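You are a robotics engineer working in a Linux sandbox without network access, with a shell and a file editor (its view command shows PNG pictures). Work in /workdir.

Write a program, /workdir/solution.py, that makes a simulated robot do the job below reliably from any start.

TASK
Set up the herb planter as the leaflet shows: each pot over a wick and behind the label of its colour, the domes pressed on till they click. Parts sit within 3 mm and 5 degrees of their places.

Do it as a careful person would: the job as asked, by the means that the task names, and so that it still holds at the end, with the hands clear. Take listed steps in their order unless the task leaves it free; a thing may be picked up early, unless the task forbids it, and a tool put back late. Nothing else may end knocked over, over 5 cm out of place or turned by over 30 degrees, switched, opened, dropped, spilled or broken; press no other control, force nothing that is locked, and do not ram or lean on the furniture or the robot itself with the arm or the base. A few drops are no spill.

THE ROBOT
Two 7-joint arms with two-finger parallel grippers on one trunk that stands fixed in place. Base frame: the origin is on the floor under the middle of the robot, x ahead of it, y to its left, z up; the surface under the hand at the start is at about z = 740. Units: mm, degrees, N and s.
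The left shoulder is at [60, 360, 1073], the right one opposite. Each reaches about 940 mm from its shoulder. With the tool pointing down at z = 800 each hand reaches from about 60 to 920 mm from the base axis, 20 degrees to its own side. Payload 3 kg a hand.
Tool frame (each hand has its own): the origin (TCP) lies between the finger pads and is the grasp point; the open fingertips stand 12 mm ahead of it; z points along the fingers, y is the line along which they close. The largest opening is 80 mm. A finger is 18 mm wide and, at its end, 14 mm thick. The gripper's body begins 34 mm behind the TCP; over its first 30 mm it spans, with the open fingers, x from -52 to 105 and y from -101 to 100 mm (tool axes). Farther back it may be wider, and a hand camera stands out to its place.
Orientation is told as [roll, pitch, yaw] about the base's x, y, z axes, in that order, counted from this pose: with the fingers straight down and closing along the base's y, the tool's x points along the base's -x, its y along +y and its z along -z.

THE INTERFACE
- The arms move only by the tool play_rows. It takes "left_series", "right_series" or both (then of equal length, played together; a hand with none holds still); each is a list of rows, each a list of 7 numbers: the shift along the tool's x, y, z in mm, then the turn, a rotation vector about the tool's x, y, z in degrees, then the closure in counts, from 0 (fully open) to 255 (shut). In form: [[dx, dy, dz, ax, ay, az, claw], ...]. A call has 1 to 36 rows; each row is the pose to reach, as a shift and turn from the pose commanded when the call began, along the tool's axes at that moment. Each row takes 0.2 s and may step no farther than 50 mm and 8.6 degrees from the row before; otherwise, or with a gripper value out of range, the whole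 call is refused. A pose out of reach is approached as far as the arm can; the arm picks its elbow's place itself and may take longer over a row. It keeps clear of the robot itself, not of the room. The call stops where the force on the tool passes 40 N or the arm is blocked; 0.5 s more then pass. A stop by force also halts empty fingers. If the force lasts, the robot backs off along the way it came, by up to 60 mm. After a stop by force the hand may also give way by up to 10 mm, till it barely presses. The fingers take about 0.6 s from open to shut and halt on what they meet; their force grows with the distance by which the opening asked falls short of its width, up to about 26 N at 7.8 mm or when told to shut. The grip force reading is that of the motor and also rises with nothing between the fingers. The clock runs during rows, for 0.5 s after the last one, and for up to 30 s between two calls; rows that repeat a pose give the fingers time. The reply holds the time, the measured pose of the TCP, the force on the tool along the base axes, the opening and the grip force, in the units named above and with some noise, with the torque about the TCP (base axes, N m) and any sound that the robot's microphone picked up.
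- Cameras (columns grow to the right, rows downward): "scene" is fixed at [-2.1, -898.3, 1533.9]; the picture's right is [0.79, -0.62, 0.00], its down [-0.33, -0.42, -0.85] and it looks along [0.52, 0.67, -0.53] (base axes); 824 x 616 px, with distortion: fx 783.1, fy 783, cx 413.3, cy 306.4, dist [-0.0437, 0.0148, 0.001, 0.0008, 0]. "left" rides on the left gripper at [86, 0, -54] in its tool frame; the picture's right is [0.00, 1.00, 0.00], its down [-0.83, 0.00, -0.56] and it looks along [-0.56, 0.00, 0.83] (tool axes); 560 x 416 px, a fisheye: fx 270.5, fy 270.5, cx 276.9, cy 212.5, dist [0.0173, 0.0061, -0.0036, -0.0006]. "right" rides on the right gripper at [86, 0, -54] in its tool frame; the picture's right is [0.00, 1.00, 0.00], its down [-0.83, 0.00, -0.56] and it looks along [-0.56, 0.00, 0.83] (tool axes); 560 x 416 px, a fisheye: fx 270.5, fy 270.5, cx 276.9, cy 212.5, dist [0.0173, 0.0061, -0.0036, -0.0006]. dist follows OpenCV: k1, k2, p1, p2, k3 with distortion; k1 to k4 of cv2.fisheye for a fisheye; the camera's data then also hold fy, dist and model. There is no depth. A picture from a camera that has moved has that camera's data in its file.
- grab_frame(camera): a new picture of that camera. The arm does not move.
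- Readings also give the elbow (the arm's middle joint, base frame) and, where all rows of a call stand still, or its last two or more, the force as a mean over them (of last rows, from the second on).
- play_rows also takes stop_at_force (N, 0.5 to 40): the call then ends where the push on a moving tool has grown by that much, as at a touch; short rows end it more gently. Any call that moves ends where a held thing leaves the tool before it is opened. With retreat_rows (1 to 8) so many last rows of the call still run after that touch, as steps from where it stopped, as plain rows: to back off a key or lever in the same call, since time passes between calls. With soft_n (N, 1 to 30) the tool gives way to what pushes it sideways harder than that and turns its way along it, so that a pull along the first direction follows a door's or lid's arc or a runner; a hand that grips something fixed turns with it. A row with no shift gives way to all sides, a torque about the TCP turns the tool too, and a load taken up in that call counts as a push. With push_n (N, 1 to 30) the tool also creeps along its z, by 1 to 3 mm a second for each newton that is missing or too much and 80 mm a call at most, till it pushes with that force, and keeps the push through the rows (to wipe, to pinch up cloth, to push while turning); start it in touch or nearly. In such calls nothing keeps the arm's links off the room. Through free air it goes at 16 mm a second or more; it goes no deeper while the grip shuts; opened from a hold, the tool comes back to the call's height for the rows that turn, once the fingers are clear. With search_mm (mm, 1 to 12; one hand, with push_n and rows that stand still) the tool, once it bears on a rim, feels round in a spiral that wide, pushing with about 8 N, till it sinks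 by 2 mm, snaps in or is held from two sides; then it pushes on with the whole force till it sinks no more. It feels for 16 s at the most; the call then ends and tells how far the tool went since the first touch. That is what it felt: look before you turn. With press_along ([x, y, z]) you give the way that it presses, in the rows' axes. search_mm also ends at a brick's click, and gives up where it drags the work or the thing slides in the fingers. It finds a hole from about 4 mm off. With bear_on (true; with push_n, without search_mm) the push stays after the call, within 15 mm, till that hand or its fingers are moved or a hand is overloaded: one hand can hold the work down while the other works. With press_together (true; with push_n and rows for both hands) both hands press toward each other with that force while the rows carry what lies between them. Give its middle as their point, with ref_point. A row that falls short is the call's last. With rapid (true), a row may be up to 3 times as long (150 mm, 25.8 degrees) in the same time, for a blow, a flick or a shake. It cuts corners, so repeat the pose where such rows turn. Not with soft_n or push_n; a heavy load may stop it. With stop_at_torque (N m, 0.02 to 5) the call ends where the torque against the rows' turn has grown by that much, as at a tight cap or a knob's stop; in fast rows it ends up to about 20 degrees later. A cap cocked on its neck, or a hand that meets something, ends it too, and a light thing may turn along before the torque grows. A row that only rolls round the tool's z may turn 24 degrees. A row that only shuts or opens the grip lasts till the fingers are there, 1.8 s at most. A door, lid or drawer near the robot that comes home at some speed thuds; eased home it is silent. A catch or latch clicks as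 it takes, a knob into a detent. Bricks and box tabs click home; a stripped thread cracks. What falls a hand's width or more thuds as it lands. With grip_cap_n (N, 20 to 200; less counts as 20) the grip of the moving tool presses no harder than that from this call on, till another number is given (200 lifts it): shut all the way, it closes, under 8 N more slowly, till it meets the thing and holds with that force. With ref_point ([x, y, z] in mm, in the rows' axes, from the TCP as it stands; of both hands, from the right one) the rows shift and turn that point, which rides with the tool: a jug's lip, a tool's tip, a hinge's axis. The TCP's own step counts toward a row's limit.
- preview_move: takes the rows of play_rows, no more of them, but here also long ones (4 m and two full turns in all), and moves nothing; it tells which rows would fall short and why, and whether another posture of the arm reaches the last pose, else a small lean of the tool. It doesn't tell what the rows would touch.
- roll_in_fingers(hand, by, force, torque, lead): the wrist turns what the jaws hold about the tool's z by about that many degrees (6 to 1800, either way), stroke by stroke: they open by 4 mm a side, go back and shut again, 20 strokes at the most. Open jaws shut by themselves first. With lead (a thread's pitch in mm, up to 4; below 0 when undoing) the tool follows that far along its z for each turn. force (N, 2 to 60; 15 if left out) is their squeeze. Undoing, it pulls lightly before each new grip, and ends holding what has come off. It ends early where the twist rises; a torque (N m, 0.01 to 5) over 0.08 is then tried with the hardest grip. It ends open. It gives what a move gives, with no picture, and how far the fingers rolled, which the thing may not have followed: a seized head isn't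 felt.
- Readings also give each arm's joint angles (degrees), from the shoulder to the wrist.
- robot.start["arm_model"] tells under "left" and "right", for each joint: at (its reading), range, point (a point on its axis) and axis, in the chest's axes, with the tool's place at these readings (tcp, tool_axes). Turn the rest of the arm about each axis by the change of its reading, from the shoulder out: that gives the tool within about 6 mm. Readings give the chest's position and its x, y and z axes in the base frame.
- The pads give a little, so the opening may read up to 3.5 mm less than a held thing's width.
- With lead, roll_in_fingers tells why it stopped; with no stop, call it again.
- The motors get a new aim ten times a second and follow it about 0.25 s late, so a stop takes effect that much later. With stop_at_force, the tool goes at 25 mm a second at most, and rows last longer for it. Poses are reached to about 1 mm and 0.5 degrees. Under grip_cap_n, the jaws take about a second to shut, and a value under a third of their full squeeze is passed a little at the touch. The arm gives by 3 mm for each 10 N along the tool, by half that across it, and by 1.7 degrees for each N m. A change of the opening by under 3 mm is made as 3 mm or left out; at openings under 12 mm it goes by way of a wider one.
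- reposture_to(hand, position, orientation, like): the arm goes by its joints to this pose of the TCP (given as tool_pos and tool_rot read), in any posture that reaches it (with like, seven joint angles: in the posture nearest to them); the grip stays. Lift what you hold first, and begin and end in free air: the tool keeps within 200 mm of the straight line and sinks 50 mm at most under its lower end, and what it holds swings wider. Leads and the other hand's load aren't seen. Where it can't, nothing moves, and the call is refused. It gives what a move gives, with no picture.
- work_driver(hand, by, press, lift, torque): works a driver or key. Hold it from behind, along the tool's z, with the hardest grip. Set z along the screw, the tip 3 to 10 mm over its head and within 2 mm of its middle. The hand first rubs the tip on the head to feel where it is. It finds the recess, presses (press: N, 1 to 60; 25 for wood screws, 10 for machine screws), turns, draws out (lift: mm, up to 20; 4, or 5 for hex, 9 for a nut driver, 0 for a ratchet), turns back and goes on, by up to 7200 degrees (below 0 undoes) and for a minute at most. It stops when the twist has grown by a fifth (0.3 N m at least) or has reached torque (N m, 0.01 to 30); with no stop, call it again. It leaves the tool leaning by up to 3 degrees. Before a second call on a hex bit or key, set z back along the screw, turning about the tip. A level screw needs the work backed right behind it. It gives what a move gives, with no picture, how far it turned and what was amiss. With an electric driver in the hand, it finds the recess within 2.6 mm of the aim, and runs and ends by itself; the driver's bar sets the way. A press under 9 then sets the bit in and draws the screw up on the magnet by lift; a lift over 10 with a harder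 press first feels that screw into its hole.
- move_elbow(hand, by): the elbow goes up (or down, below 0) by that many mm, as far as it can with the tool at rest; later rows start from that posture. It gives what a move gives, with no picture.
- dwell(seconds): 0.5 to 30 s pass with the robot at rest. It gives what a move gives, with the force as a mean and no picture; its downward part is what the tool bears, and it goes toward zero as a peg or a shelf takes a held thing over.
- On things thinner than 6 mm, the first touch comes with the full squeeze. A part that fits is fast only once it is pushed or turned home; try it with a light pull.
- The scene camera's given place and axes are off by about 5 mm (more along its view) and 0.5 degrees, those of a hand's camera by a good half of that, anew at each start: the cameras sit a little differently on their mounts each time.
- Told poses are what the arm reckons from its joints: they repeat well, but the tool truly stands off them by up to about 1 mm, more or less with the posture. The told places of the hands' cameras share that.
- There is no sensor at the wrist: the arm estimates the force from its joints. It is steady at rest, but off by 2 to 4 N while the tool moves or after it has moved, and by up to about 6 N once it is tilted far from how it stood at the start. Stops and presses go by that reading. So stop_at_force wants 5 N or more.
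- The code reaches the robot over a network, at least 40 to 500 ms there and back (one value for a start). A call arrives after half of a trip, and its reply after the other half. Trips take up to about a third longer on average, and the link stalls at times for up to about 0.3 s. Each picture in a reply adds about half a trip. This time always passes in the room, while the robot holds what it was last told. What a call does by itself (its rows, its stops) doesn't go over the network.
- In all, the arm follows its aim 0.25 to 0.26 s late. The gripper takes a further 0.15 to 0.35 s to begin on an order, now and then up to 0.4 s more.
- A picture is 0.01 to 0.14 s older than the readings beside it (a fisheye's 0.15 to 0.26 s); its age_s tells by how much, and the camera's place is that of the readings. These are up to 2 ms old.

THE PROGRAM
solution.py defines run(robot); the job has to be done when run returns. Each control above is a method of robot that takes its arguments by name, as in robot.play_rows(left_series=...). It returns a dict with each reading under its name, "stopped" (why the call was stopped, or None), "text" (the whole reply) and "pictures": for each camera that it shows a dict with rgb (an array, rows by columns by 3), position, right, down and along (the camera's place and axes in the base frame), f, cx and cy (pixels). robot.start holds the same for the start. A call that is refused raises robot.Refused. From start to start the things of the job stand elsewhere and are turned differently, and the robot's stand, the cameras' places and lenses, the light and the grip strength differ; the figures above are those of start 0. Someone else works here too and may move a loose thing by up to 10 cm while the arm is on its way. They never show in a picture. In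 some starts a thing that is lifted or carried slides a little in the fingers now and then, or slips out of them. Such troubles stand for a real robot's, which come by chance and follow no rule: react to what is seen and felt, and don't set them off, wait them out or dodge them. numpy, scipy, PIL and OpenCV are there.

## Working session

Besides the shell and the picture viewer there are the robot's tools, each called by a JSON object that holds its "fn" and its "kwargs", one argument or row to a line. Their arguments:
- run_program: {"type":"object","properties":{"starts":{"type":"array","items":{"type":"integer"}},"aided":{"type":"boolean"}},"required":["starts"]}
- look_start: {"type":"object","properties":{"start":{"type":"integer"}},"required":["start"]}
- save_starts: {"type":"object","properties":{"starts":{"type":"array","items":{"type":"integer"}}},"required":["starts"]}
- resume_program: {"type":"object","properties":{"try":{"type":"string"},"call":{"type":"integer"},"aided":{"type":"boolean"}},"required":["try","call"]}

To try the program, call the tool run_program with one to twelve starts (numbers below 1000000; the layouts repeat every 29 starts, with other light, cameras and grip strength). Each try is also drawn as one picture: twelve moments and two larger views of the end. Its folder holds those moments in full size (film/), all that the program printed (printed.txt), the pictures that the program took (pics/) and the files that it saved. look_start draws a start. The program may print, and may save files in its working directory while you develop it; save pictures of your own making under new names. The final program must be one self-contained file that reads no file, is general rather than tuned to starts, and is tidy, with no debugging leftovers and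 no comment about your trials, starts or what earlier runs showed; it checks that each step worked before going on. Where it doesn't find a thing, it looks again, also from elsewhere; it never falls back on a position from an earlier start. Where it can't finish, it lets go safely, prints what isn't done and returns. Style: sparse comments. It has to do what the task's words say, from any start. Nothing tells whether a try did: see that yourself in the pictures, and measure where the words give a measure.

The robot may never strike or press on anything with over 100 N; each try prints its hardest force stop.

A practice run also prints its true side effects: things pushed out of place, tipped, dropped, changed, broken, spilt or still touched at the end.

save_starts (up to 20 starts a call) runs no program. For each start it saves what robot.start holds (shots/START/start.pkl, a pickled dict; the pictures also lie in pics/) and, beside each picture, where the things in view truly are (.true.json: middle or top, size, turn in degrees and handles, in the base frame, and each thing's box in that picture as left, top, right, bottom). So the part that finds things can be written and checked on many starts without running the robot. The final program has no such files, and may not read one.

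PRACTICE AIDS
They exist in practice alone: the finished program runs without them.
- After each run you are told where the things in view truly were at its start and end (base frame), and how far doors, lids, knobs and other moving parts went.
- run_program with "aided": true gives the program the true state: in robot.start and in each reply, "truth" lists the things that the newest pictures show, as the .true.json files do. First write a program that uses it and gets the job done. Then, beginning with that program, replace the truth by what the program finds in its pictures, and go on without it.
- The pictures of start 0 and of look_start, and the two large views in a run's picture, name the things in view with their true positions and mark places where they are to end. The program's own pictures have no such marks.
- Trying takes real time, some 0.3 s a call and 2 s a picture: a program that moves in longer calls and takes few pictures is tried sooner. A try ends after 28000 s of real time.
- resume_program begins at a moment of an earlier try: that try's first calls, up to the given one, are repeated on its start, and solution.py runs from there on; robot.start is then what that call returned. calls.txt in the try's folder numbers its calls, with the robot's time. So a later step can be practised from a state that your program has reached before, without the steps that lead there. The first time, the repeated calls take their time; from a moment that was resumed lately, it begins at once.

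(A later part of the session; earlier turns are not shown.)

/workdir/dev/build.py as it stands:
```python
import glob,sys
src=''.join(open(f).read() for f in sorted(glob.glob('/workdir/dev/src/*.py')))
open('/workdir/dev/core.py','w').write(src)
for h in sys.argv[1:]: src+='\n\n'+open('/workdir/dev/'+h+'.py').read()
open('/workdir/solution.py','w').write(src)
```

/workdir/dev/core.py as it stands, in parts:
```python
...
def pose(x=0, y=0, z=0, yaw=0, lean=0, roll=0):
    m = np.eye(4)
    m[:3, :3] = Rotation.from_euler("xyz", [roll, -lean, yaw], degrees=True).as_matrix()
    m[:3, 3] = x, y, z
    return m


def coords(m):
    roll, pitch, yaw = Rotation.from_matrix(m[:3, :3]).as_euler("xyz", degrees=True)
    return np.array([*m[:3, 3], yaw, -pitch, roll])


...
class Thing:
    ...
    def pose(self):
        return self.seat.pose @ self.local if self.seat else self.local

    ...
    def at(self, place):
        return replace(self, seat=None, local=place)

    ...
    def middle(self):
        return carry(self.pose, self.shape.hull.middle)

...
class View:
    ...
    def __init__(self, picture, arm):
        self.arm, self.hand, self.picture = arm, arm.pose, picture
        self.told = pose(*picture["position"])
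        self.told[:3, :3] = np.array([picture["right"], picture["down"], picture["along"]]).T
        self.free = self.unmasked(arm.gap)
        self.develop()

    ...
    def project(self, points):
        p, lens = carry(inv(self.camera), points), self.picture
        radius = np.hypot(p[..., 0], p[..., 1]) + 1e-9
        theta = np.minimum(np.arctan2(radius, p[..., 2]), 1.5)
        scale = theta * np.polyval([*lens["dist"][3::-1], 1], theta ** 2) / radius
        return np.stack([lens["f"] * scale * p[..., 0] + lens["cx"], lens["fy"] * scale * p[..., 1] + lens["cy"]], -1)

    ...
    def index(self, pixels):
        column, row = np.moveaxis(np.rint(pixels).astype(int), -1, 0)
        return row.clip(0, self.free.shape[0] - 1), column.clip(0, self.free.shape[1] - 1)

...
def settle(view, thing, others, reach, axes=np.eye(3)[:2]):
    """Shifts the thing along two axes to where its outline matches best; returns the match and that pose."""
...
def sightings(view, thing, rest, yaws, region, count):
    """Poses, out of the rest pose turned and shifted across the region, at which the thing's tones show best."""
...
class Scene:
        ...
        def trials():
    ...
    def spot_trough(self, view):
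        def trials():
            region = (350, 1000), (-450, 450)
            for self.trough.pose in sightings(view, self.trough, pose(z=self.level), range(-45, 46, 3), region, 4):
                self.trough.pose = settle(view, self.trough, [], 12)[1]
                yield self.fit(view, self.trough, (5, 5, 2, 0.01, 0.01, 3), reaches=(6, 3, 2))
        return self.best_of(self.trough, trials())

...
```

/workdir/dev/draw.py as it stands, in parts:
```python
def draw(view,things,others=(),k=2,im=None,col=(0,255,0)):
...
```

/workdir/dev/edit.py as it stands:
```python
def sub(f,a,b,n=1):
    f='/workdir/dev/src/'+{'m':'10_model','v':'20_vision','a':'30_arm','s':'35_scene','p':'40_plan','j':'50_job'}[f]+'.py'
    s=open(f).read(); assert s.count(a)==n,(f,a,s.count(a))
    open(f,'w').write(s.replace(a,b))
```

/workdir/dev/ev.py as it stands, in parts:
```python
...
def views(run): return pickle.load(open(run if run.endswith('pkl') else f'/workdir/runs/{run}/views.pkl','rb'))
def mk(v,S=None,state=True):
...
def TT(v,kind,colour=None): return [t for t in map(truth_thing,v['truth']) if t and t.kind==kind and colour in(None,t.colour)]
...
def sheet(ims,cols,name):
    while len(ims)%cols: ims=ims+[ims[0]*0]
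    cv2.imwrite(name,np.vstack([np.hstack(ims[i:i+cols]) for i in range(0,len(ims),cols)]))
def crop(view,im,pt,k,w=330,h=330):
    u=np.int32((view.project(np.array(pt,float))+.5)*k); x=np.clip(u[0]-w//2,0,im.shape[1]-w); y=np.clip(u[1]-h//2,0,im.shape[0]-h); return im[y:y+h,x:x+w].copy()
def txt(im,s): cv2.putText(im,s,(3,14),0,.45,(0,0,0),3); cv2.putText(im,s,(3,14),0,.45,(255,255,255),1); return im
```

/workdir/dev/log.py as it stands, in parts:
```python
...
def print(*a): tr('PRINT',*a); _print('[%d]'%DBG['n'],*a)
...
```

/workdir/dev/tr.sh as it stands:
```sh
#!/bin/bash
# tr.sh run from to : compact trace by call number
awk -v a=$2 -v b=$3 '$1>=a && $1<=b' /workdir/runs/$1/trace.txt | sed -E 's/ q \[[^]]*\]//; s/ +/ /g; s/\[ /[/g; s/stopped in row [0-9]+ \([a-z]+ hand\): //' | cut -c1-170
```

View /workdir/runs/014_start44/film.png

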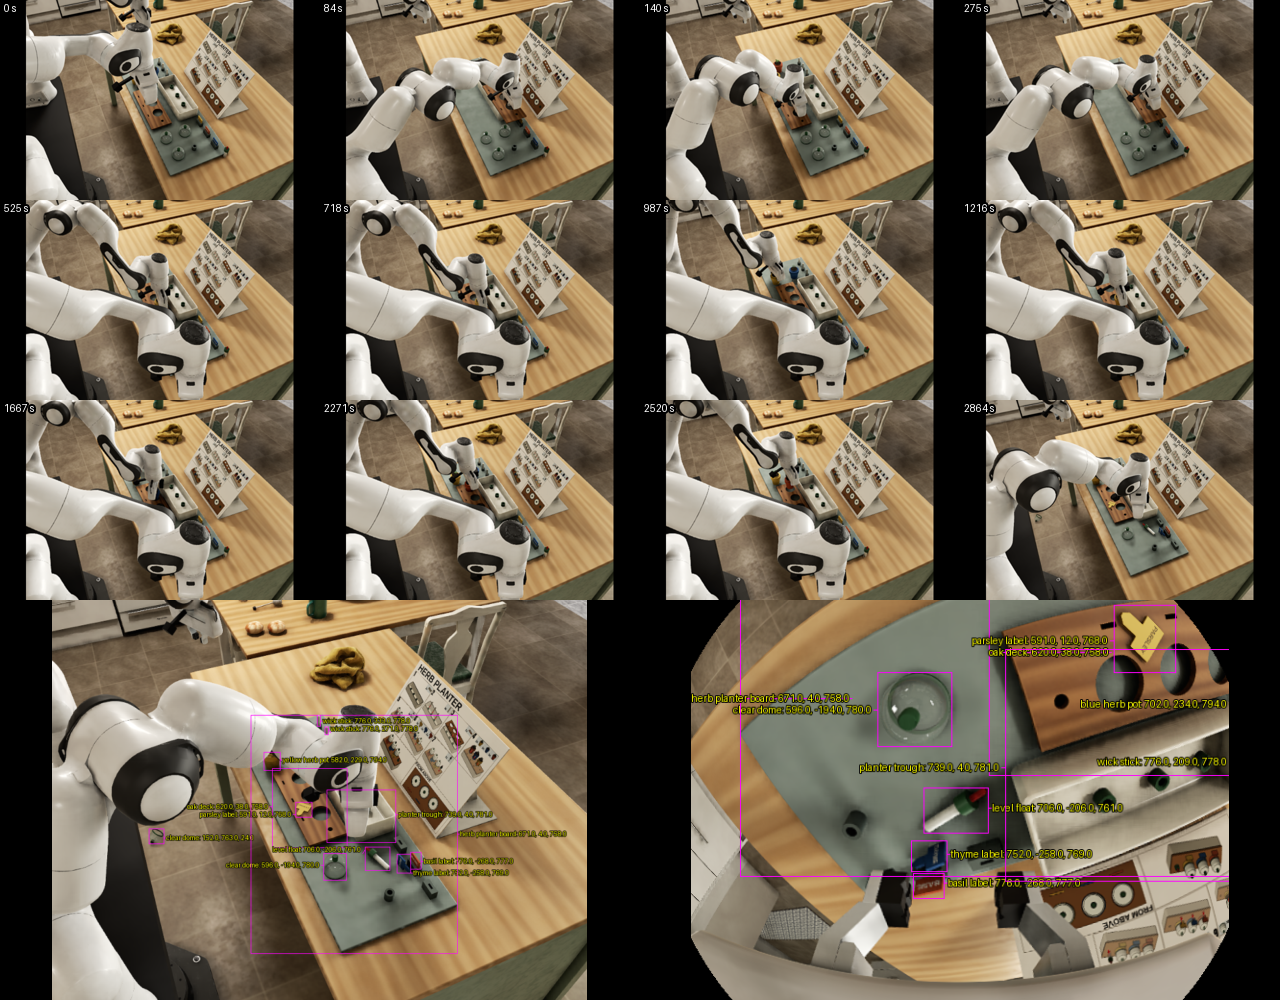

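```bash
cd /workdir; cat dev/truth.py dev/draw.py dev/e8.py; for r in runs/01[34]*; do echo $r; grep DROP $r/printed.txt | cut -c1-260; done
```

```text
KEYS={'wick':'wick','deck':'deck','pot':'pot','dome':'dome','label':'label','float':'float','trough':'trough','board':'board'}
LCOL={'basil':'orange','thyme':'blue','parsley':'yellow'}
def truth_thing(t):
    n=t['name']; kind=[k for k in KEYS if k in n]
    if not kind: return None
    kind=kind[0]; col=''
    if kind=='pot': col=n.split()[0]
    if kind=='label': col=LCOL[n.split()[0]]
    shape={'wick':WICK,'deck':DECK,'dome':DOME,'float':FLOAT,'trough':TROUGH,'board':BOARD}.get(kind) or (POTS if kind=='pot' else LABELS)[col]
    h=t['size'][2] if kind!='deck' else 14.5
    c=np.array(t['centre'],float)
    if t['tilt']<25:
        if kind not in('board',): c[2]=(c[2]+sum(t['foot_top_z']))/3
        m=pose(*c,t['yaw']+90)@pose(z=-h/2)
    else:
        m=pose(*c,t['yaw']+90,-t['tilt'])@pose(z=-h/2)
    return Thing(kind,shape,col,local=m)
def draw(view,things,others=(),k=2,im=None,col=(0,255,0)):
    if im is None: im=cv2.resize(view.picture['rgb'][...,::-1],None,fx=k,fy=k,interpolation=cv2.INTER_CUBIC); im[cv2.resize(np.uint8(~view.free),None,fx=k,fy=k,interpolation=0)>0]//=2
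    for t in things:
        P,N,*_=view.edges(t,[o for o in list(things)+list(others) if o is not t])
        for p,n in zip(view.project(carry(t.pose,P)),N):
            q=(p+.5)*k-.5
            cv2.line(im,tuple(np.int32(q*16)),tuple(np.int32((q+3*n)*16)),(255,0,255),1,16,4); im[int(round(q[1]))%im.shape[0],int(round(q[0]))%im.shape[1]]=col
    return im
from ev import *
from ev import _r
import core
_adj=core.adjust; L=[]
def adj(*a,**k):
    s=_adj(*a,**k); L.append((s,coords(a[1][0].thing.pose)[:4])); return s
core.adjust=adj
for n in range(29):
    r=R(); r.start=pickle.load(open(f'/workdir/shots/{n}/start.pkl','rb'))
    out=[]
    for a in (1,0):
        S=Job(r); S.board.pose=pose(650,0,751); arm=S.arms[a]; L.clear()
        tr=json.load(open(glob.glob(f'/workdir/shots/{n}/pics/*scene*.true.json')[0])); tr=tr if isinstance(tr,list) else tr[[k for k in tr if isinstance(tr[k],list)][0]]
        T=[t for t in map(truth_thing,tr) if t and t.kind=='trough'][0]
        ok=S.spot_trough(View(r.start['pictures'][arm.name],arm))
        good=[s for s,c in L if norm(c[:2]-T.pose[:2,3])<12]; bad=[s for s,c in L if norm(c[:2]-T.pose[:2,3])>=12]
        out.append('%s %d good %.2f bad %.2f %s'%(arm.name[0],ok,max(good,default=0),max(bad,default=0),coords(inv(T.pose)@S.trough.pose)[:4] if ok else ''))
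    print(n,' | '.join(out))
runs/013_start30
[36] DROP wick 2/19 from [ 33. 264.  27.] at [ 33. 209. 133.] -> [([-40.0, 242.0, 5.0], -140.0, 90)]
[49] DROP wick 6/19 from [ 33. 329.  27.] at [ 25. 161. 133.] -> [([-40.0, 242.0, 5.0], -140.0, 90), ([30.0, 242.0, 27.0], -96.0, 0)]
[62] DROP wick 8/12 from [ 33. 202.  27.] at [15. 95. 84.] -> [([3.0, 116.0, 11.0], 73.0, 90), ([-40.0, 242.0, 5.0], -140.0, 90), ([30.0, 242.0, 27.0], -96.0, 0)]
[98] DROP yellow pot 1/15 from [-159.  225.   43.] at [-143.  199.  146.] -> [([-159.0, 225.0, 43.0], -90.0, 0)]
[113] DROP blue pot 2/12 from [-58. 220.  43.] at [-42. 170. 145.] -> [([-58.0, 310.0, 28.0], 179.0, 78)]
[128] DROP orange pot 6/13 from [-110.  321.   43.] at [-26. 169. 146.] -> [([-62.0, 232.0, 43.0], -96.0, 0)]
runs/013_start32
[36] DROP wick 2/19 from [ 31. 264.  28.] at [ 32. 208. 133.] -> [([36.0, 266.0, 27.0], -89.0, 0)]
[49] DROP wick 8/19 from [ 32. 330.  28.] at [ 20. 105. 132.] -> [([36.0, 266.0, 27.0], -89.0, 0), ([24.0, 170.0, 27.0], -100.0, 0)]
[62] DROP wick 3/12 from [ 33. 207.  28.] at [ 19. 123. 133.] -> [([44.0, 165.0, 5.0], 49.0, 90), ([36.0, 266.0, 27.0], -89.0, 0), ([24.0, 169.0, 27.0], -100.0, 0)]
[116] DROP yellow pot 5/16 from [-160.  224.   43.] at [-87. 108. 146.] -> [([-118.0, 157.0, 43.0], -95.0, 0)]
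[131] DROP blue pot 6/12 from [-60. 219.  43.] at [ -5.  70. 146.] -> [([-6.0, 197.0, 28.0], -25.0, 79)]
[146] DROP orange pot 2/13 from [-111.  319.   43.] at [-83. 270. 146.] -> [([-107.0, 319.0, 43.0], -90.0, 0)]
runs/013_start36
[37] DROP wick 13/21 from [ 33. 326.  27.] at [ 15. -55. 131.] -> [([-36.0, 11.0, 11.0], -159.0, 90)]
[51] DROP wick 13/17 from [ 32. 265.  27.] at [15. 20. 84.] -> [([25.0, -10.0, 20.0], 173.0, 110), ([-36.0, 11.0, 11.0], -159.0, 90)]
[64] DROP wick 2/12 from [ 33. 202.  27.] at [ 25. 151. 133.] -> [([20.0, 176.0, 14.0], 23.0, 112), ([25.0, -10.0, 20.0], 173.0, 110), ([-36.0, 11.0, 11.0], -159.0, 90)]
[106] DROP yellow pot 13/16 from [-159.  224.   43.] at [ 16. -55. 147.] -> [([-12.0, -7.0, 111.0], -104.0, 0)]
[122] DROP blue pot 3/12 from [-58. 235.  43.] at [-30. 155. 146.] -> [([-57.0, 236.0, 43.0], 120.0, 0)]
[137] DROP orange pot 7/13 from [-110.  320.   43.] at [-14. 145. 147.] -> [([-4.0, 185.0, 28.0], -124.0, 78)]
runs/013_start37
[47] DROP wick 14/21 from [ 32. 331.  27.] at [ 14. -56. 133.] -> [([18.0, -19.0, 33.0], -100.0, 0)]
[61] DROP wick 3/17 from [ 31. 266.  27.] at [ 28. 187. 132.] -> [([46.0, 239.0, 15.0], 170.0, 113), ([18.0, -19.0, 33.0], -100.0, 0)]
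[74] DROP wick 8/12 from [ 32. 206.  27.] at [15. 95. 84.] -> [([15.0, 95.0, 33.0], -99.0, 0), ([46.0, 239.0, 15.0], 170.0, 113), ([18.0, -19.0, 33.0], -100.0, 0)]
[112] DROP yellow pot 6/15 from [-144.  209.   43.] at [-56.  66. 147.] -> [([-87.0, 121.0, 43.0], -131.0, 0)]
[127] DROP blue pot 9/12 from [-62. 220.  43.] at [ 16.  20. 147.] -> [([110.0, 95.0, 17.0], -179.0, 78)]
[142] DROP orange pot 7/13 from [-111.  320.   43.] at [-12. 146. 147.] -> [([2.0, 177.0, 28.0], -93.0, 78)]
runs/014_start40
[123] DROP dome 17/22 from [-147. -309.   29.] at [ 15.  95. 167.] -> [([-43.0, 186.0, 24.0], -63.0, 133)]
[139] DROP dome 6/17 from [-161. -220.   29.] at [ -72. -101.  167.] -> [([-122.0, -168.0, 29.0], -86.0, 0), ([-43.0, 186.0, 24.0], -63.0, 133)]
[154] DROP dome 6/14 from [ -59. -220.   29.] at [  -4. -102.  167.] -> [([-122.0, -168.0, 29.0], -86.0, 0), ([-34.0, -191.0, 29.0], -87.0, 0), ([-43.0, 186.0, 24.0], -63.0, 133)]
[167] DROP orange label 5/21 from [  31. -272.   26.] at [  12. -159.  163.] -> [([9.0, -236.0, 2.0], -101.0, 90)]
[180] DROP blue label 13/21 from [  35. -344.   26.] at [-31.  -8. 151.] -> [([-12.0, -67.0, 86.0], 9.0, 90)]
[193] DROP yellow label 1/12 from [  34. -200.   26.] at [  23. -177.  128.] -> [([36.0, -201.0, 26.0], -90.0, 0)]
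[208] DROP float 3/16 from [-192. -378.   41.] at [-142. -315.  143.] -> [([-193.0, -378.0, 41.0], -117.0, 0)]
runs/014_start41
[158] DROP dome 6/19 from [-160. -219.   29.] at [-86. -88. 166.] -> [([-128.0, -167.0, 29.0], -87.0, 0)]
[173] DROP dome 9/21 from [-180. -316.   29.] at [ -69. -124.  167.] -> [([-130.0, -165.0, 29.0], -86.0, 0), ([-22.0, -222.0, 29.0], -58.0, 0), ([-73.0, -236.0, 24.0], -67.0, 131)]
[190] DROP orange label 15/21 from [  34. -273.   26.] at [-37.  96. 163.] -> [([-35.0, 118.0, 86.0], 7.0, 90)]
[204] DROP blue label 9/21 from [  33. -344.   26.] at [ -10. -120.  153.] -> [([-23.0, -174.0, 2.0], -109.0, 90)]
[217] DROP yellow label 9/12 from [  31. -202.   26.] at [-38. -54. 126.] -> [([-38.0, -53.0, 69.0], -90.0, 0)]
runs/014_start43
[117] DROP dome 6/19 from [-168. -204.   29.] at [-93. -79. 168.] -> [([-121.0, -123.0, 29.0], 12.0, 0)]
[132] DROP dome 11/20 from [-163. -300.   29.] at [-26. -54. 166.] -> [([-123.0, -123.0, 29.0], 12.0, 0), ([-102.0, -174.0, 24.0], 117.0, 133)]
[152] DROP orange label 10/21 from [  35. -273.   26.] at [-15. -17. 163.] -> [([13.0, -101.0, 70.0], -83.0, 90)]
[165] DROP blue label 2/21 from [  35. -345.   26.] at [  29. -317.  151.] -> [([35.0, -344.0, 26.0], -90.0, 0)]
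[178] DROP yellow label 3/12 from [  33. -202.   26.] at [  -2. -127.  129.] -> [([35.0, -199.0, 26.0], -90.0, 0)]
[193] DROP float 7/12 from [   4. -327.   41.] at [  13. -142.  144.] -> [([-22.0, -209.0, 10.0], 56.0, 84)]
runs/014_start44
[1746] DROP dome 11/25 from [-160. -220.   29.] at [-130.   91.  144.] -> [([-139.0, 6.0, 44.0], -73.0, 0)]
[1762] DROP dome 8/13 from [ -58. -221.   29.] at [-150. -200.   81.] -> [([-139.0, 6.0, 44.0], -73.0, 0), ([-143.0, -198.0, 29.0], -90.0, 0)]
[1778] DROP dome 14/25 from [-144. -323.   29.] at [-155.   79.  142.] -> [([-587.0, 758.0, -727.0], 165.0, 133), ([-143.0, -198.0, 29.0], -90.0, 0), ([-695.0, 674.0, -723.0], -102.0, 90)]
[1792] DROP blue label 3/22 from [  35. -344.   26.] at [ -16. -239.  120.] -> [([13.0, -263.0, 18.0], -27.0, 90)]
[1805] DROP yellow label 7/17 from [  31. -201.   26.] at [-116.  -62.  122.] -> [([-148.0, 7.0, 17.0], -49.0, 90)]
[1820] DROP float 9/21 from [  54. -406.   30.] at [ -55. -183.  139.] -> [([-33.0, -211.0, 10.0], -160.0, 84)]
```

```bash
cd /workdir/dev; cat > d1.py <<'E'
from ev import *
ims=[]
for run in sorted(glob.glob('/workdir/runs/01[34]*')):
    V=views(run+'/views.pkl'); D=[(i,v) for i,v in enumerate(V) if v['tag']=='dropped']
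    for (i,a),(j,b) in zip(D[::2],D[1::2]):
        S,va=mk(a); part=S.parts[a['part']]
        c=[t for t in TT(b,part.kind,part.colour) if not t.upright or t.middle[2]>800]
        if not c: continue
        t=min(c,key=lambda t:norm((t.middle-a['last_seen'])[:2]))
        if t.middle[2]<700: continue
        S,vb=mk(b)
        for v in (va,vb)[1:]:
            im=draw(v,[],k=3); ims.append(txt(crop(v,im,t.middle,3,300,300),'%s v%d %s'%(run[-7:],j,part)))
print(len(ims)); sheet(ims[:20],5,'/tmp/a.png'); sheet(ims[20:],5,'/tmp/b.png')
E
python3 d1.py
```

```text
30
```

View /tmp/a.png

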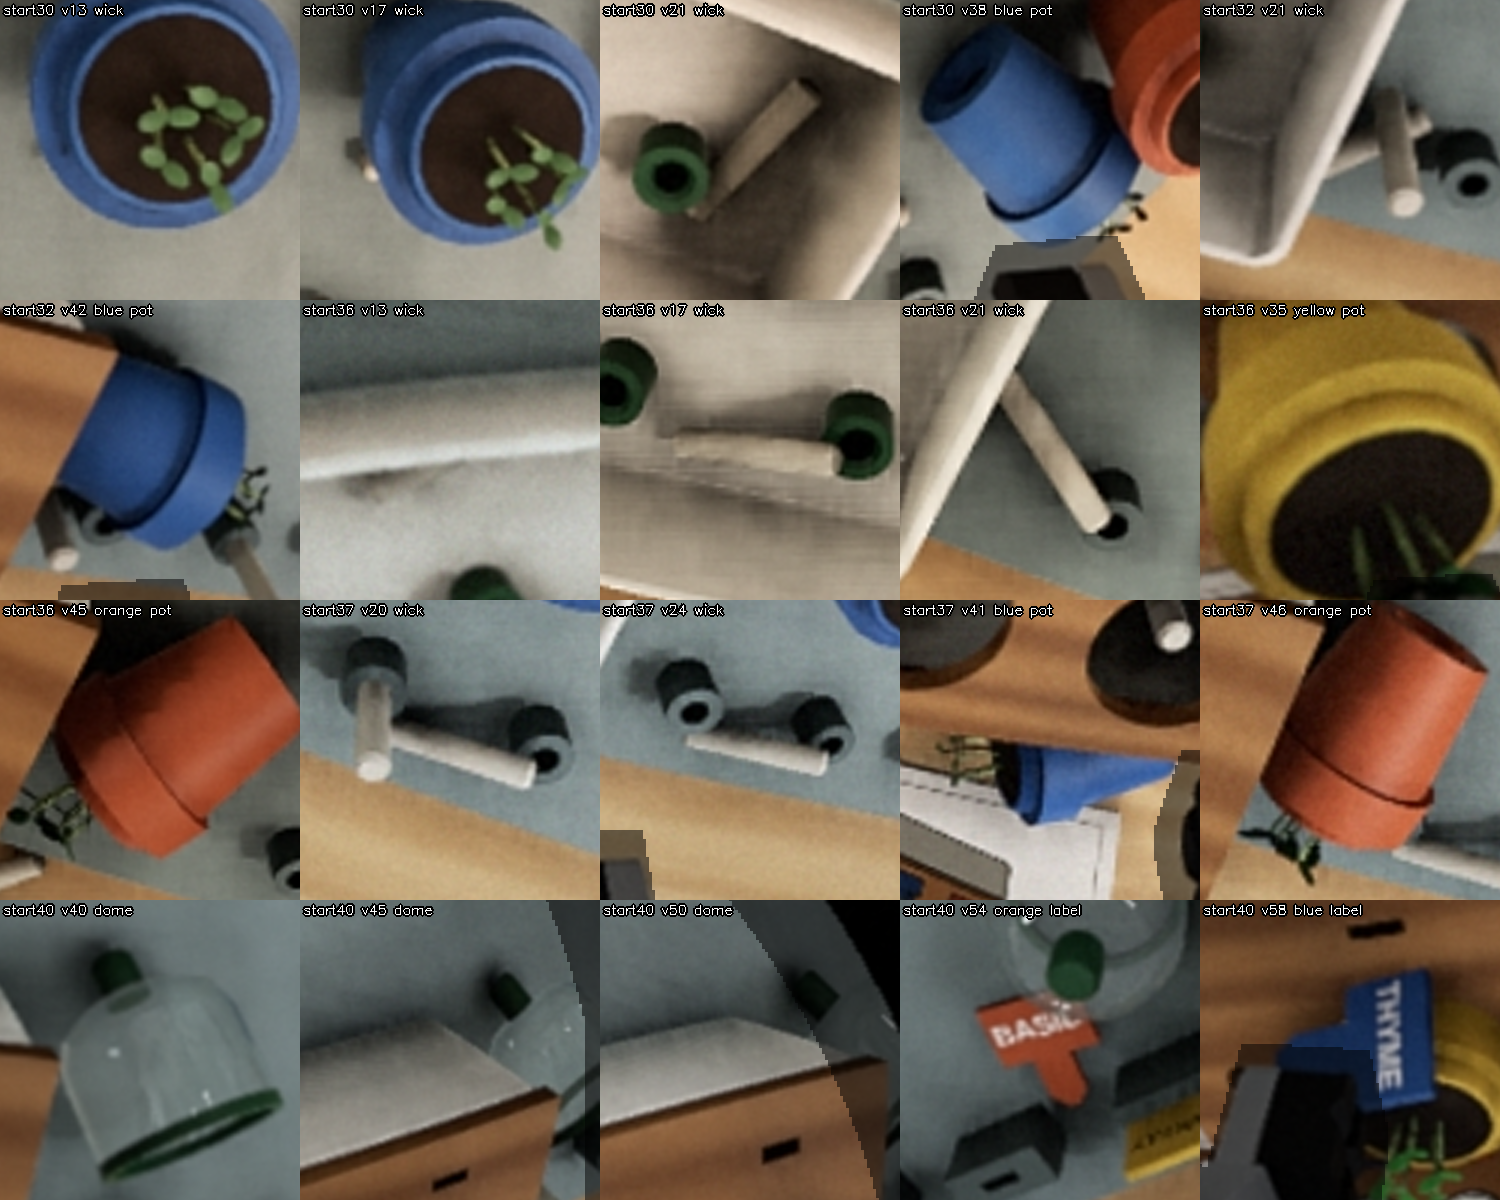

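View /tmp/b.png

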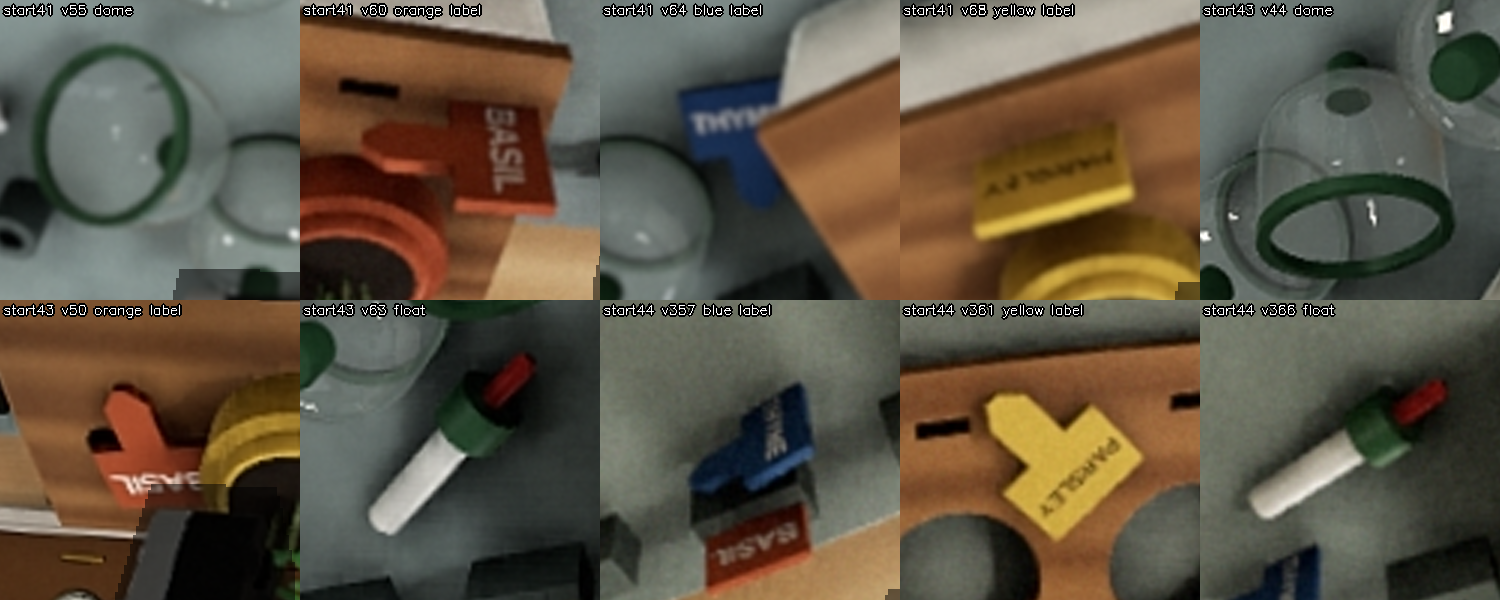

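```bash
cd /workdir; for r in runs/0*; do [ -f $r/trace.txt ] && grep -H -i "left the tool\|slipped\|thud" $r/trace.txt | grep -v "^runs/01[34].*thud" | sed -E 's/ q \[[^]]*\]//; s/ +/ /g' | cut -c1-200; done | head -50
cd dev; cat > d2.py <<'E'
from ev import *
ims=[]
for run in sorted(glob.glob('/workdir/runs/012*')):
    V=views(run+'/views.pkl')
    for i,v in enumerate(V):
        cam=np.array(v['pic']['position'])
        for t in TT(v,'label'):
            d=cam-t.middle
            if d[0]>35 and norm(d)<300:
                S,w=mk(v); u=w.project(t.middle)
                if w.free[w.index(u)] and len(ims)<10: ims.append(txt(crop(w,draw(w,[],k=3),t.middle,3,300,300),'%s %d %s'%(run[-4:],i,d.round())))
print(len(ims)); 
if ims: sheet(ims,5,'/tmp/a.png')
E
python3 d2.py
```

```text
runs/006_start5/trace.txt:216 353 r pick 11 [ 675. -267. 861. 0. 20. 0.] miss [ 1.1 0.3 -14.7] gap 0.0 F [-1.1 -0.5 -1.7] STOP stopped in row 8 (right hand): the held thing left the tool; 
runs/006_start5/trace.txt:218 357 PRINT orange label: the orange label slipped out of the fingers
runs/007_start0/trace.txt: 67 134 l pick 11 [825. 160. 863.8 -40. 15. -0. ] miss [ -0.1 0.1 -16.8] gap 0.0 F [ 0.2 -1.3 1.6] STOP stopped in row 8 (left hand): the held thing left the tool; 
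runs/007_start0/trace.txt: 69 138 PRINT orange wick: the wick slipped out of the fingers
runs/007_start0/trace.txt:139 272 l pick 11 [710. 168. 876. -35. 30. 0.] miss [-0.6 -0.3 -7.2] gap 28.1 F [ 1.1 -3. 0.3] STOP stopped in row 9 (left hand): the held thing left the tool; 
runs/007_start0/trace.txt:141 277 PRINT blue pot: the blue pot slipped out of the fingers
runs/007_start0/trace.txt:151 295 l pick 11 [714. 173. 876. -32. 30. -0.] miss [ 0.4 -1. -36.3] gap 46.4 F [ 1. -3.1 1.1] STOP stopped in row 6 (left hand): the held thing left the tool; 
runs/007_start0/trace.txt:153 300 PRINT blue pot: the blue pot slipped out of the fingers
runs/012_start122/trace.txt:147 273 l travel 13 [657. 49.7 912.7 -40.3 0. 0.1] miss [-62.5 110.6 -0.7] gap 0.0 F [-1.1 1.2 -0.5] STOP stopped in row 8 (left hand): the held thing left the tool; thud
runs/012_start122/trace.txt:149 276 PRINT Trying again: the left hand did not get there (stopped in row 8 (left hand): the held thing left the tool; the commanded pose is now the measured one)
runs/012_start53/trace.txt:108 198 r travel 16 [ 704.7 -101.9 913.8 20.3 0.5 -0.3] miss [-126.2 203.9 -1.8] gap 36.5 F [-1.2 1. -1.9] STOP stopped in row 7 (right hand): the held thing left the tool; 
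runs/012_start53/trace.txt:110 201 PRINT Trying again: the right hand did not get there (stopped in row 7 (right hand): the held thing left the tool; the commanded pose is now the measured one)
runs/013_start32/trace.txt: 73 127 r pick 11 [554. -11.6 835.3 0.3 -0. 0. ] miss [ 0.2 0.4 -0.5] gap 0.0 F [-0.9 -0.5 -2.2] STOP stopped in row 10 (right hand): the held thing left the tool 
runs/013_start32/trace.txt: 75 130 PRINT Trying again: the deck slipped out of the fingers
runs/014_start41/trace.txt: 40 84 r pick 11 [ 604.2 -112.7 835.4 -0.4 -0. 0. ] miss [ 0.1 0.2 -23. ] gap 0.0 F [-0.5 -0.2 1.1] STOP stopped in row 7 (right hand): the held thing left the tool; 
runs/014_start41/trace.txt: 42 87 PRINT Trying again: the deck slipped out of the fingers
runs/014_start41/trace.txt: 77 137 r travel 15 [ 753.8 -150. 913.5 9.6 0.2 0.4] miss [-61.3 99.6 0.7] gap 0.0 F [ 0.4 -0.2 0.7] STOP stopped in row 11 (right hand): the held thing left the tool 
runs/014_start41/trace.txt: 79 140 PRINT Trying again: the right hand did not get there (stopped in row 11 (right hand): the held thing left the tool; the commanded pose is now the measured one)
9
```

View /tmp/a.png

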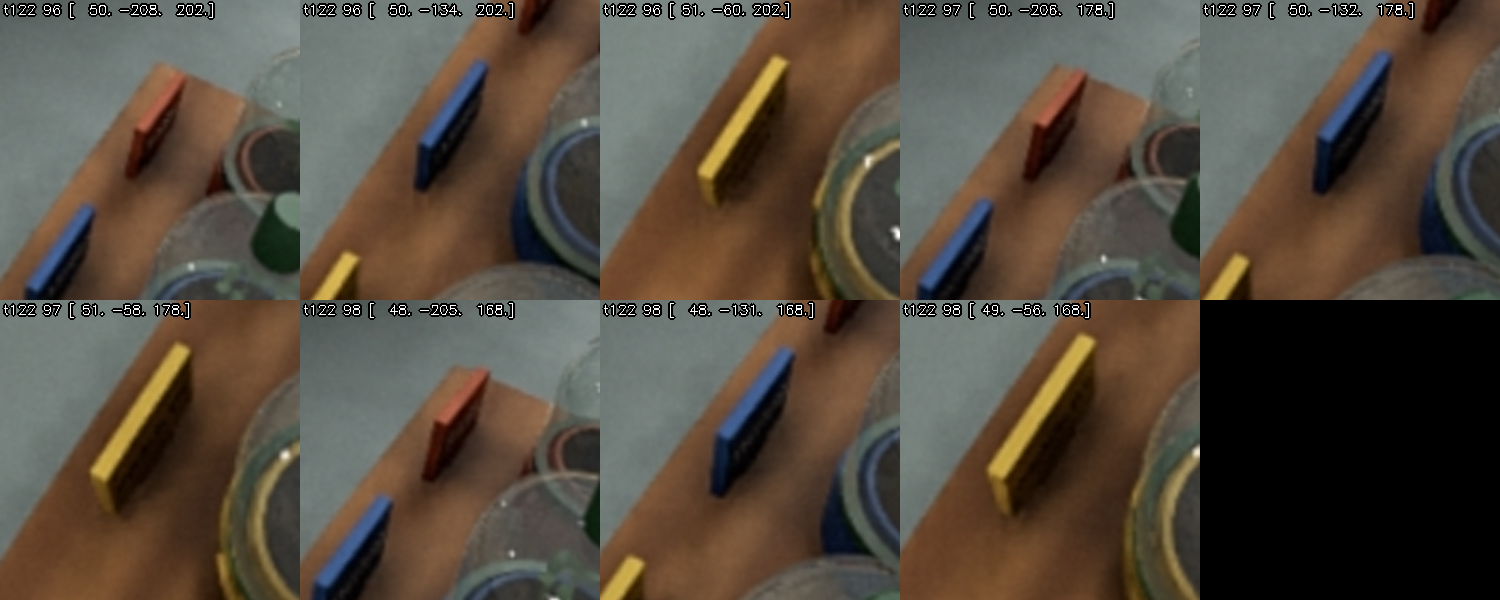

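```bash
cd /workdir/dev; cp -r src src_v2; cat > /tmp/e.py <<'E'
import sys; sys.path.insert(0,'/workdir/dev')
from edit import sub
sub('s','''        def trials():
            region = (350, 1000), (-450, 450)
            for self.trough.pose in sightings(view, self.trough, pose(z=self.level), range(-45, 46, 3), region, 4):
                self.trough.pose = settle(view, self.trough, [], 12)[1]
''','''        def trials():
            region = (350, 1000), (-450, 450)
            starts = sightings(view, self.trough, pose(z=self.level), range(-45, 46, 3), region, 3)
            # Its sockets also match when it is taken to stand a row farther along.
            for start, along in product([self.board.pose] + starts, (0, -75, 75)):
                self.trough.pose = settle(view, self.trough.at(start @ pose(y=along)), [], 12)[1]
''')
E
python3 /tmp/e.py; python3 build.py; cat > e11.py <<'E'
from ev import *
import core
_adj=core.adjust; L=[]
def adj(*a,**k):
    s=_adj(*a,**k); L.append((s,coords(a[1][0].thing.pose)[:4])); return s
core.adjust=adj
for run in sorted(glob.glob('/workdir/runs/0[01][2349]_*/views.pkl')):
    V=views(run); out=[]
    for i in (0,4):
        v=V[i]; S,w=mk(v); T=TT(v,'trough')[0]; L.clear(); S.trough.pose=None; t0=time.time()
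        ok=S.spot_trough(w)
        good=[s for s,c in L if norm(c[:2]-T.pose[:2,3])<12]; bad=[s for s,c in L if norm(c[:2]-T.pose[:2,3])>=12]
        out.append('%d good %.2f bad %.2f %s %.0fs'%(ok,max(good,default=0),max(bad,default=0),coords(inv(T.pose)@S.trough.pose)[:4] if ok else '',time.time()-t0))
    print(run[14:-10],' | '.join(out),flush=True)
E
python3 e11.py
```

```text
009_start34 1 good 0.76 bad 0.00 [-0.6 -0.4  3.7 -0.3] 1s | 1 good 0.75 bad 0.00 [-1.  -2.2  1.8 -0.3] 1s
009_start39 1 good 0.72 bad 0.00 [ 0.3  1.5 -3.2  0.1] 1s | 1 good 0.70 bad 0.47 [ 4.2  0.2 -1.1 -0.4] 1s
012_start122 1 good 0.62 bad 0.44 [-0.6  2.9  2.1  0.2] 2s | 1 good 0.78 bad 0.00 [-2.2  0.7 -2.2  0.1] 1s
012_start31 1 good 0.76 bad 0.00 [-0.4  2.2 -4.8 -0.4] 1s | 1 good 0.72 bad 0.00 [ 1.5  1.  -0.2  0.1] 1s
012_start53 1 good 0.74 bad 0.00 [-1.6 -1.9  4.1  0.5] 1s | 1 good 0.79 bad 0.00 [-2.4 -2.1 -2.6 -0. ] 1s
012_start63 1 good 0.74 bad 0.00 [ 3.5 -0.8 -5.9 -0.1] 1s | 1 good 0.79 bad 0.00 [ 0.9 -1.2  0.3 -0.1] 1s
013_start30 1 good 0.68 bad 0.48 [-4.7  0.5  2.2 -0. ] 2s | 1 good 0.63 bad 0.46 [ 2.7 -8.1 -2.5 -0. ] 2s
013_start32 1 good 0.74 bad 0.00 [-1.3  0.4  2.2 -0. ] 1s | 1 good 0.73 bad 0.00 [-2.5 -0.8  1.4  0.2] 1s
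013_start36 1 good 0.66 bad 0.47 [ 1.1 -0.   2.3  0. ] 2s | 1 good 0.68 bad 0.47 [-0.1  0.6 -3.8 -0. ] 2s
013_start37 1 good 0.77 bad 0.00 [ 2.5 -0.9 -2.   0.2] 1s | 1 good 0.80 bad 0.00 [ 1.8  0.6  1.9 -0.2] 1s
014_start40 1 good 0.71 bad 0.00 [ 2.1 -5.9 -1.3 -0.2] 1s | 1 good 0.78 bad 0.00 [ 1.3  2.4 -4.3  0.1] 1s
014_start41 0 good 0.76 bad 0.49  2s | 0 good 0.75 bad 0.50  2s
014_start43 1 good 0.77 bad 0.00 [-6.1  1.9  2.6  0.1] 1s | 1 good 0.80 bad 0.00 [ 0.9 -0.4 -5.9 -0. ] 1s
014_start44 1 good 0.70 bad 0.52 [-2.9 -1.3 -3.7 -0.3] 1s | 1 good 0.64 bad 0.47 [-1.4 -3.3 -2.8  0. ] 2s
```

```bash
cd /workdir; dev/tr.sh 014_start41 0 22 | grep -v "travel\|park\|LOOK" | head -20; cd dev; python3 e8.py | cut -c1-150
```

```text
 0 0 spot_trough trough True 0.53 moved None at [738.5 -93.3 752.3 0.5 -0. -0. ] err [-1.4 1.7 1.3] 
 3 5 spot_trough trough False 0.76 moved [0. 0. 0.] at [738.5 -93.3 752.3 0.5 -0. -0. ] err [-1.4 1.7 1.3] 
 5 8 spot_trough trough False 0.86 moved [0. 0. 0.] at [738.5 -93.3 752.3 0.5 -0. -0. ] err [-1.4 1.7 1.3] 
 8 16 spot_trough trough True 0.51 moved [-2.6 -3.1 3.8] at [736. -96.4 756.1 -0.2 -0. -0. ] err [-4. -1.4 5.1] 
 8 16 spot deck False max 0.96
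 15 33 calibrate trough True 0.68 moved [3.6 1.4 -5.1] at [739.5 -94.9 751. 0.1 0. 0. ] err [-0.5 0.1 0. ] 
 15 33 spot_leaflet leaflet True 0.66 moved [57.4 43.7 -1.3] at [901. -48.7 740.1 -14.9 -26.1 0.3] err None 
 18 42 spot_trough trough True 0.43 moved [-3.3 -1.9 5.6] at [736.2 -96.8 756.6 -0.2 -0. -0. ] err [-3.8 -1.8 5.6] 
 18 42 spot deck True 0.82 moved None at [586.8 -95.6 751.6 0. -0.1 0.4] err [-3.2 -0.6 0.5] 
0 r 1 good 0.70 bad 0.44 [-1.5  1.7 -3.9 -0.2] | l 1 good 0.75 bad 0.17 [ 0.5 -0.5 -1.4  0. ]
1 r 1 good 0.76 bad 0.12 [ 0.3 -0.1 -6.7  0.4] | l 1 good 0.81 bad 0.18 [ 0.2  0.6  2.5 -0.1]
2 r 1 good 0.70 bad 0.46 [ 2.6 -1.2 -5.9  0.4] | l 1 good 0.64 bad 0.38 [ 0.5 -4.1 -7.7  0.1]
3 r 1 good 0.72 bad 0.20 [-1.4 -7.4 -7.5 -0.1] | l 1 good 0.73 bad 0.18 [-1.4 -1.1 -2.3  0. ]
4 r 1 good 0.69 bad 0.40 [-0.9  3.2 -5.6  0.1] | l 1 good 0.80 bad 0.20 [-1.9 -2.7 -2.1  0.2]
5 r 1 good 0.78 bad 0.35 [-4.8 -0.5 -5.2  0.4] | l 1 good 0.69 bad 0.42 [ 0.8 -3.5  3.1  0.3]
6 r 1 good 0.81 bad 0.29 [ 1.9  1.1 -2.4 -0. ] | l 1 good 0.69 bad 0.45 [-2.7  0.6  2.  -0. ]
7 r 1 good 0.79 bad 0.19 [-1.  -2.2  0.5 -0.2] | l 1 good 0.66 bad 0.42 [-0.9 -0.5  1.6 -0.1]
8 r 1 good 0.69 bad 0.43 [-0.4  0.8 -6.6  0.4] | l 1 good 0.72 bad 0.15 [ 1.9  3.   3.2 -0.1]
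9 r 1 good 0.68 bad 0.38 [ 4.6 -2.7 -7.  -0.5] | l 0 good 0.00 bad 0.37 
10 r 1 good 0.66 bad 0.43 [1.8 3.7 2.3 0.6] | l 0 good 0.00 bad 0.23 
11 r 1 good 0.68 bad 0.45 [ 3.9  3.  -1.7 -0.4] | l 1 good 0.73 bad 0.14 [-3.8 -1.3  1.5  0. ]
12 r 1 good 0.79 bad 0.20 [3.  1.6 5.6 0.1] | l 1 good 0.82 bad 0.16 [-1.9 -2.9 -0.9 -0. ]
13 r 1 good 0.77 bad 0.15 [ 3.3 -2.6 -3.8 -0.1] | l 1 good 0.70 bad 0.18 [-1.7 -1.   0.5  0.4]
14 r 1 good 0.73 bad 0.17 [ 2.9  4.   0.5 -0.2] | l 1 good 0.85 bad 0.18 [-1.2 -3.  -3.6 -0.1]
15 r 1 good 0.76 bad 0.17 [-1.5 -5.8 -3.2  0.2] | l 1 good 0.76 bad 0.14 [ 3.6 -3.5 -4.4 -0.2]
16 r 1 good 0.75 bad 0.13 [ 3.3  1.3 -7.7  0.1] | l 1 good 0.75 bad 0.19 [-0.1 -3.1 -5.9 -0.3]
17 r 1 good 0.73 bad 0.21 [-2.9  0.8  1.9 -0.2] | l 1 good 0.78 bad 0.19 [-0.5 -0.7 -3.7  0.2]
18 r 1 good 0.70 bad 0.47 [-3.3 -1.3 -0.   0.2] | l 1 good 0.73 bad 0.00 [-6.4 -5.2 -3.  -0.1]
19 r 1 good 0.71 bad 0.26 [-0.8  2.7  2.4 -0.6] | l 1 good 0.74 bad 0.31 [ 0.2 -0.3  3.1  0.1]
20 r 1 good 0.64 bad 0.41 [-2.7  6.   0.8  0.2] | l 1 good 0.64 bad 0.42 [ 0.7 -2.2 -0.5  0.4]
21 r 1 good 0.78 bad 0.15 [5.  0.4 2.3 0.4] | l 1 good 0.78 bad 0.15 [ 3.6 -2.6 -2.  -0.3]
22 r 1 good 0.80 bad 0.18 [ 1.3 -1.   1.7 -0.3] | l 1 good 0.87 bad 0.52 [  0.5 -75.6  -6.3  -0. ]
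23 r 1 good 0.78 bad 0.27 [ 2.6  1.5 -5.1 -0. ] | l 1 good 0.72 bad 0.19 [-1.2  0.4  1.2 -0.2]
24 r 1 good 0.77 bad 0.20 [-3.2 -0.9  1.2  0. ] | l 1 good 0.75 bad 0.16 [-3.3 -2.3 -1.7  0.2]
25 r 1 good 0.73 bad 0.38 [-1.  -0.6  1.7 -0.1] | l 1 good 0.73 bad 0.20 [ 0.1 -1.4  1.7 -0.2]
26 r 1 good 0.73 bad 0.21 [-3.2 -2.2 -2.6 -0.1] | l 1 good 0.84 bad 0.25 [-0.5  0.5 -6.4 -0.1]
27 r 1 good 0.85 bad 0.29 [-0.3  0.3  5.7 -0.5] | l 1 good 0.74 bad 0.33 [ 1.4 -6.6  2.5 -0. ]
28 r 1 good 0.72 bad 0.20 [ 3.7 -3.5 -2.7 -0.2] | l 1 good 0.76 bad 0.22 [ 4.7 -5.2 -4.4 -0. ]
```

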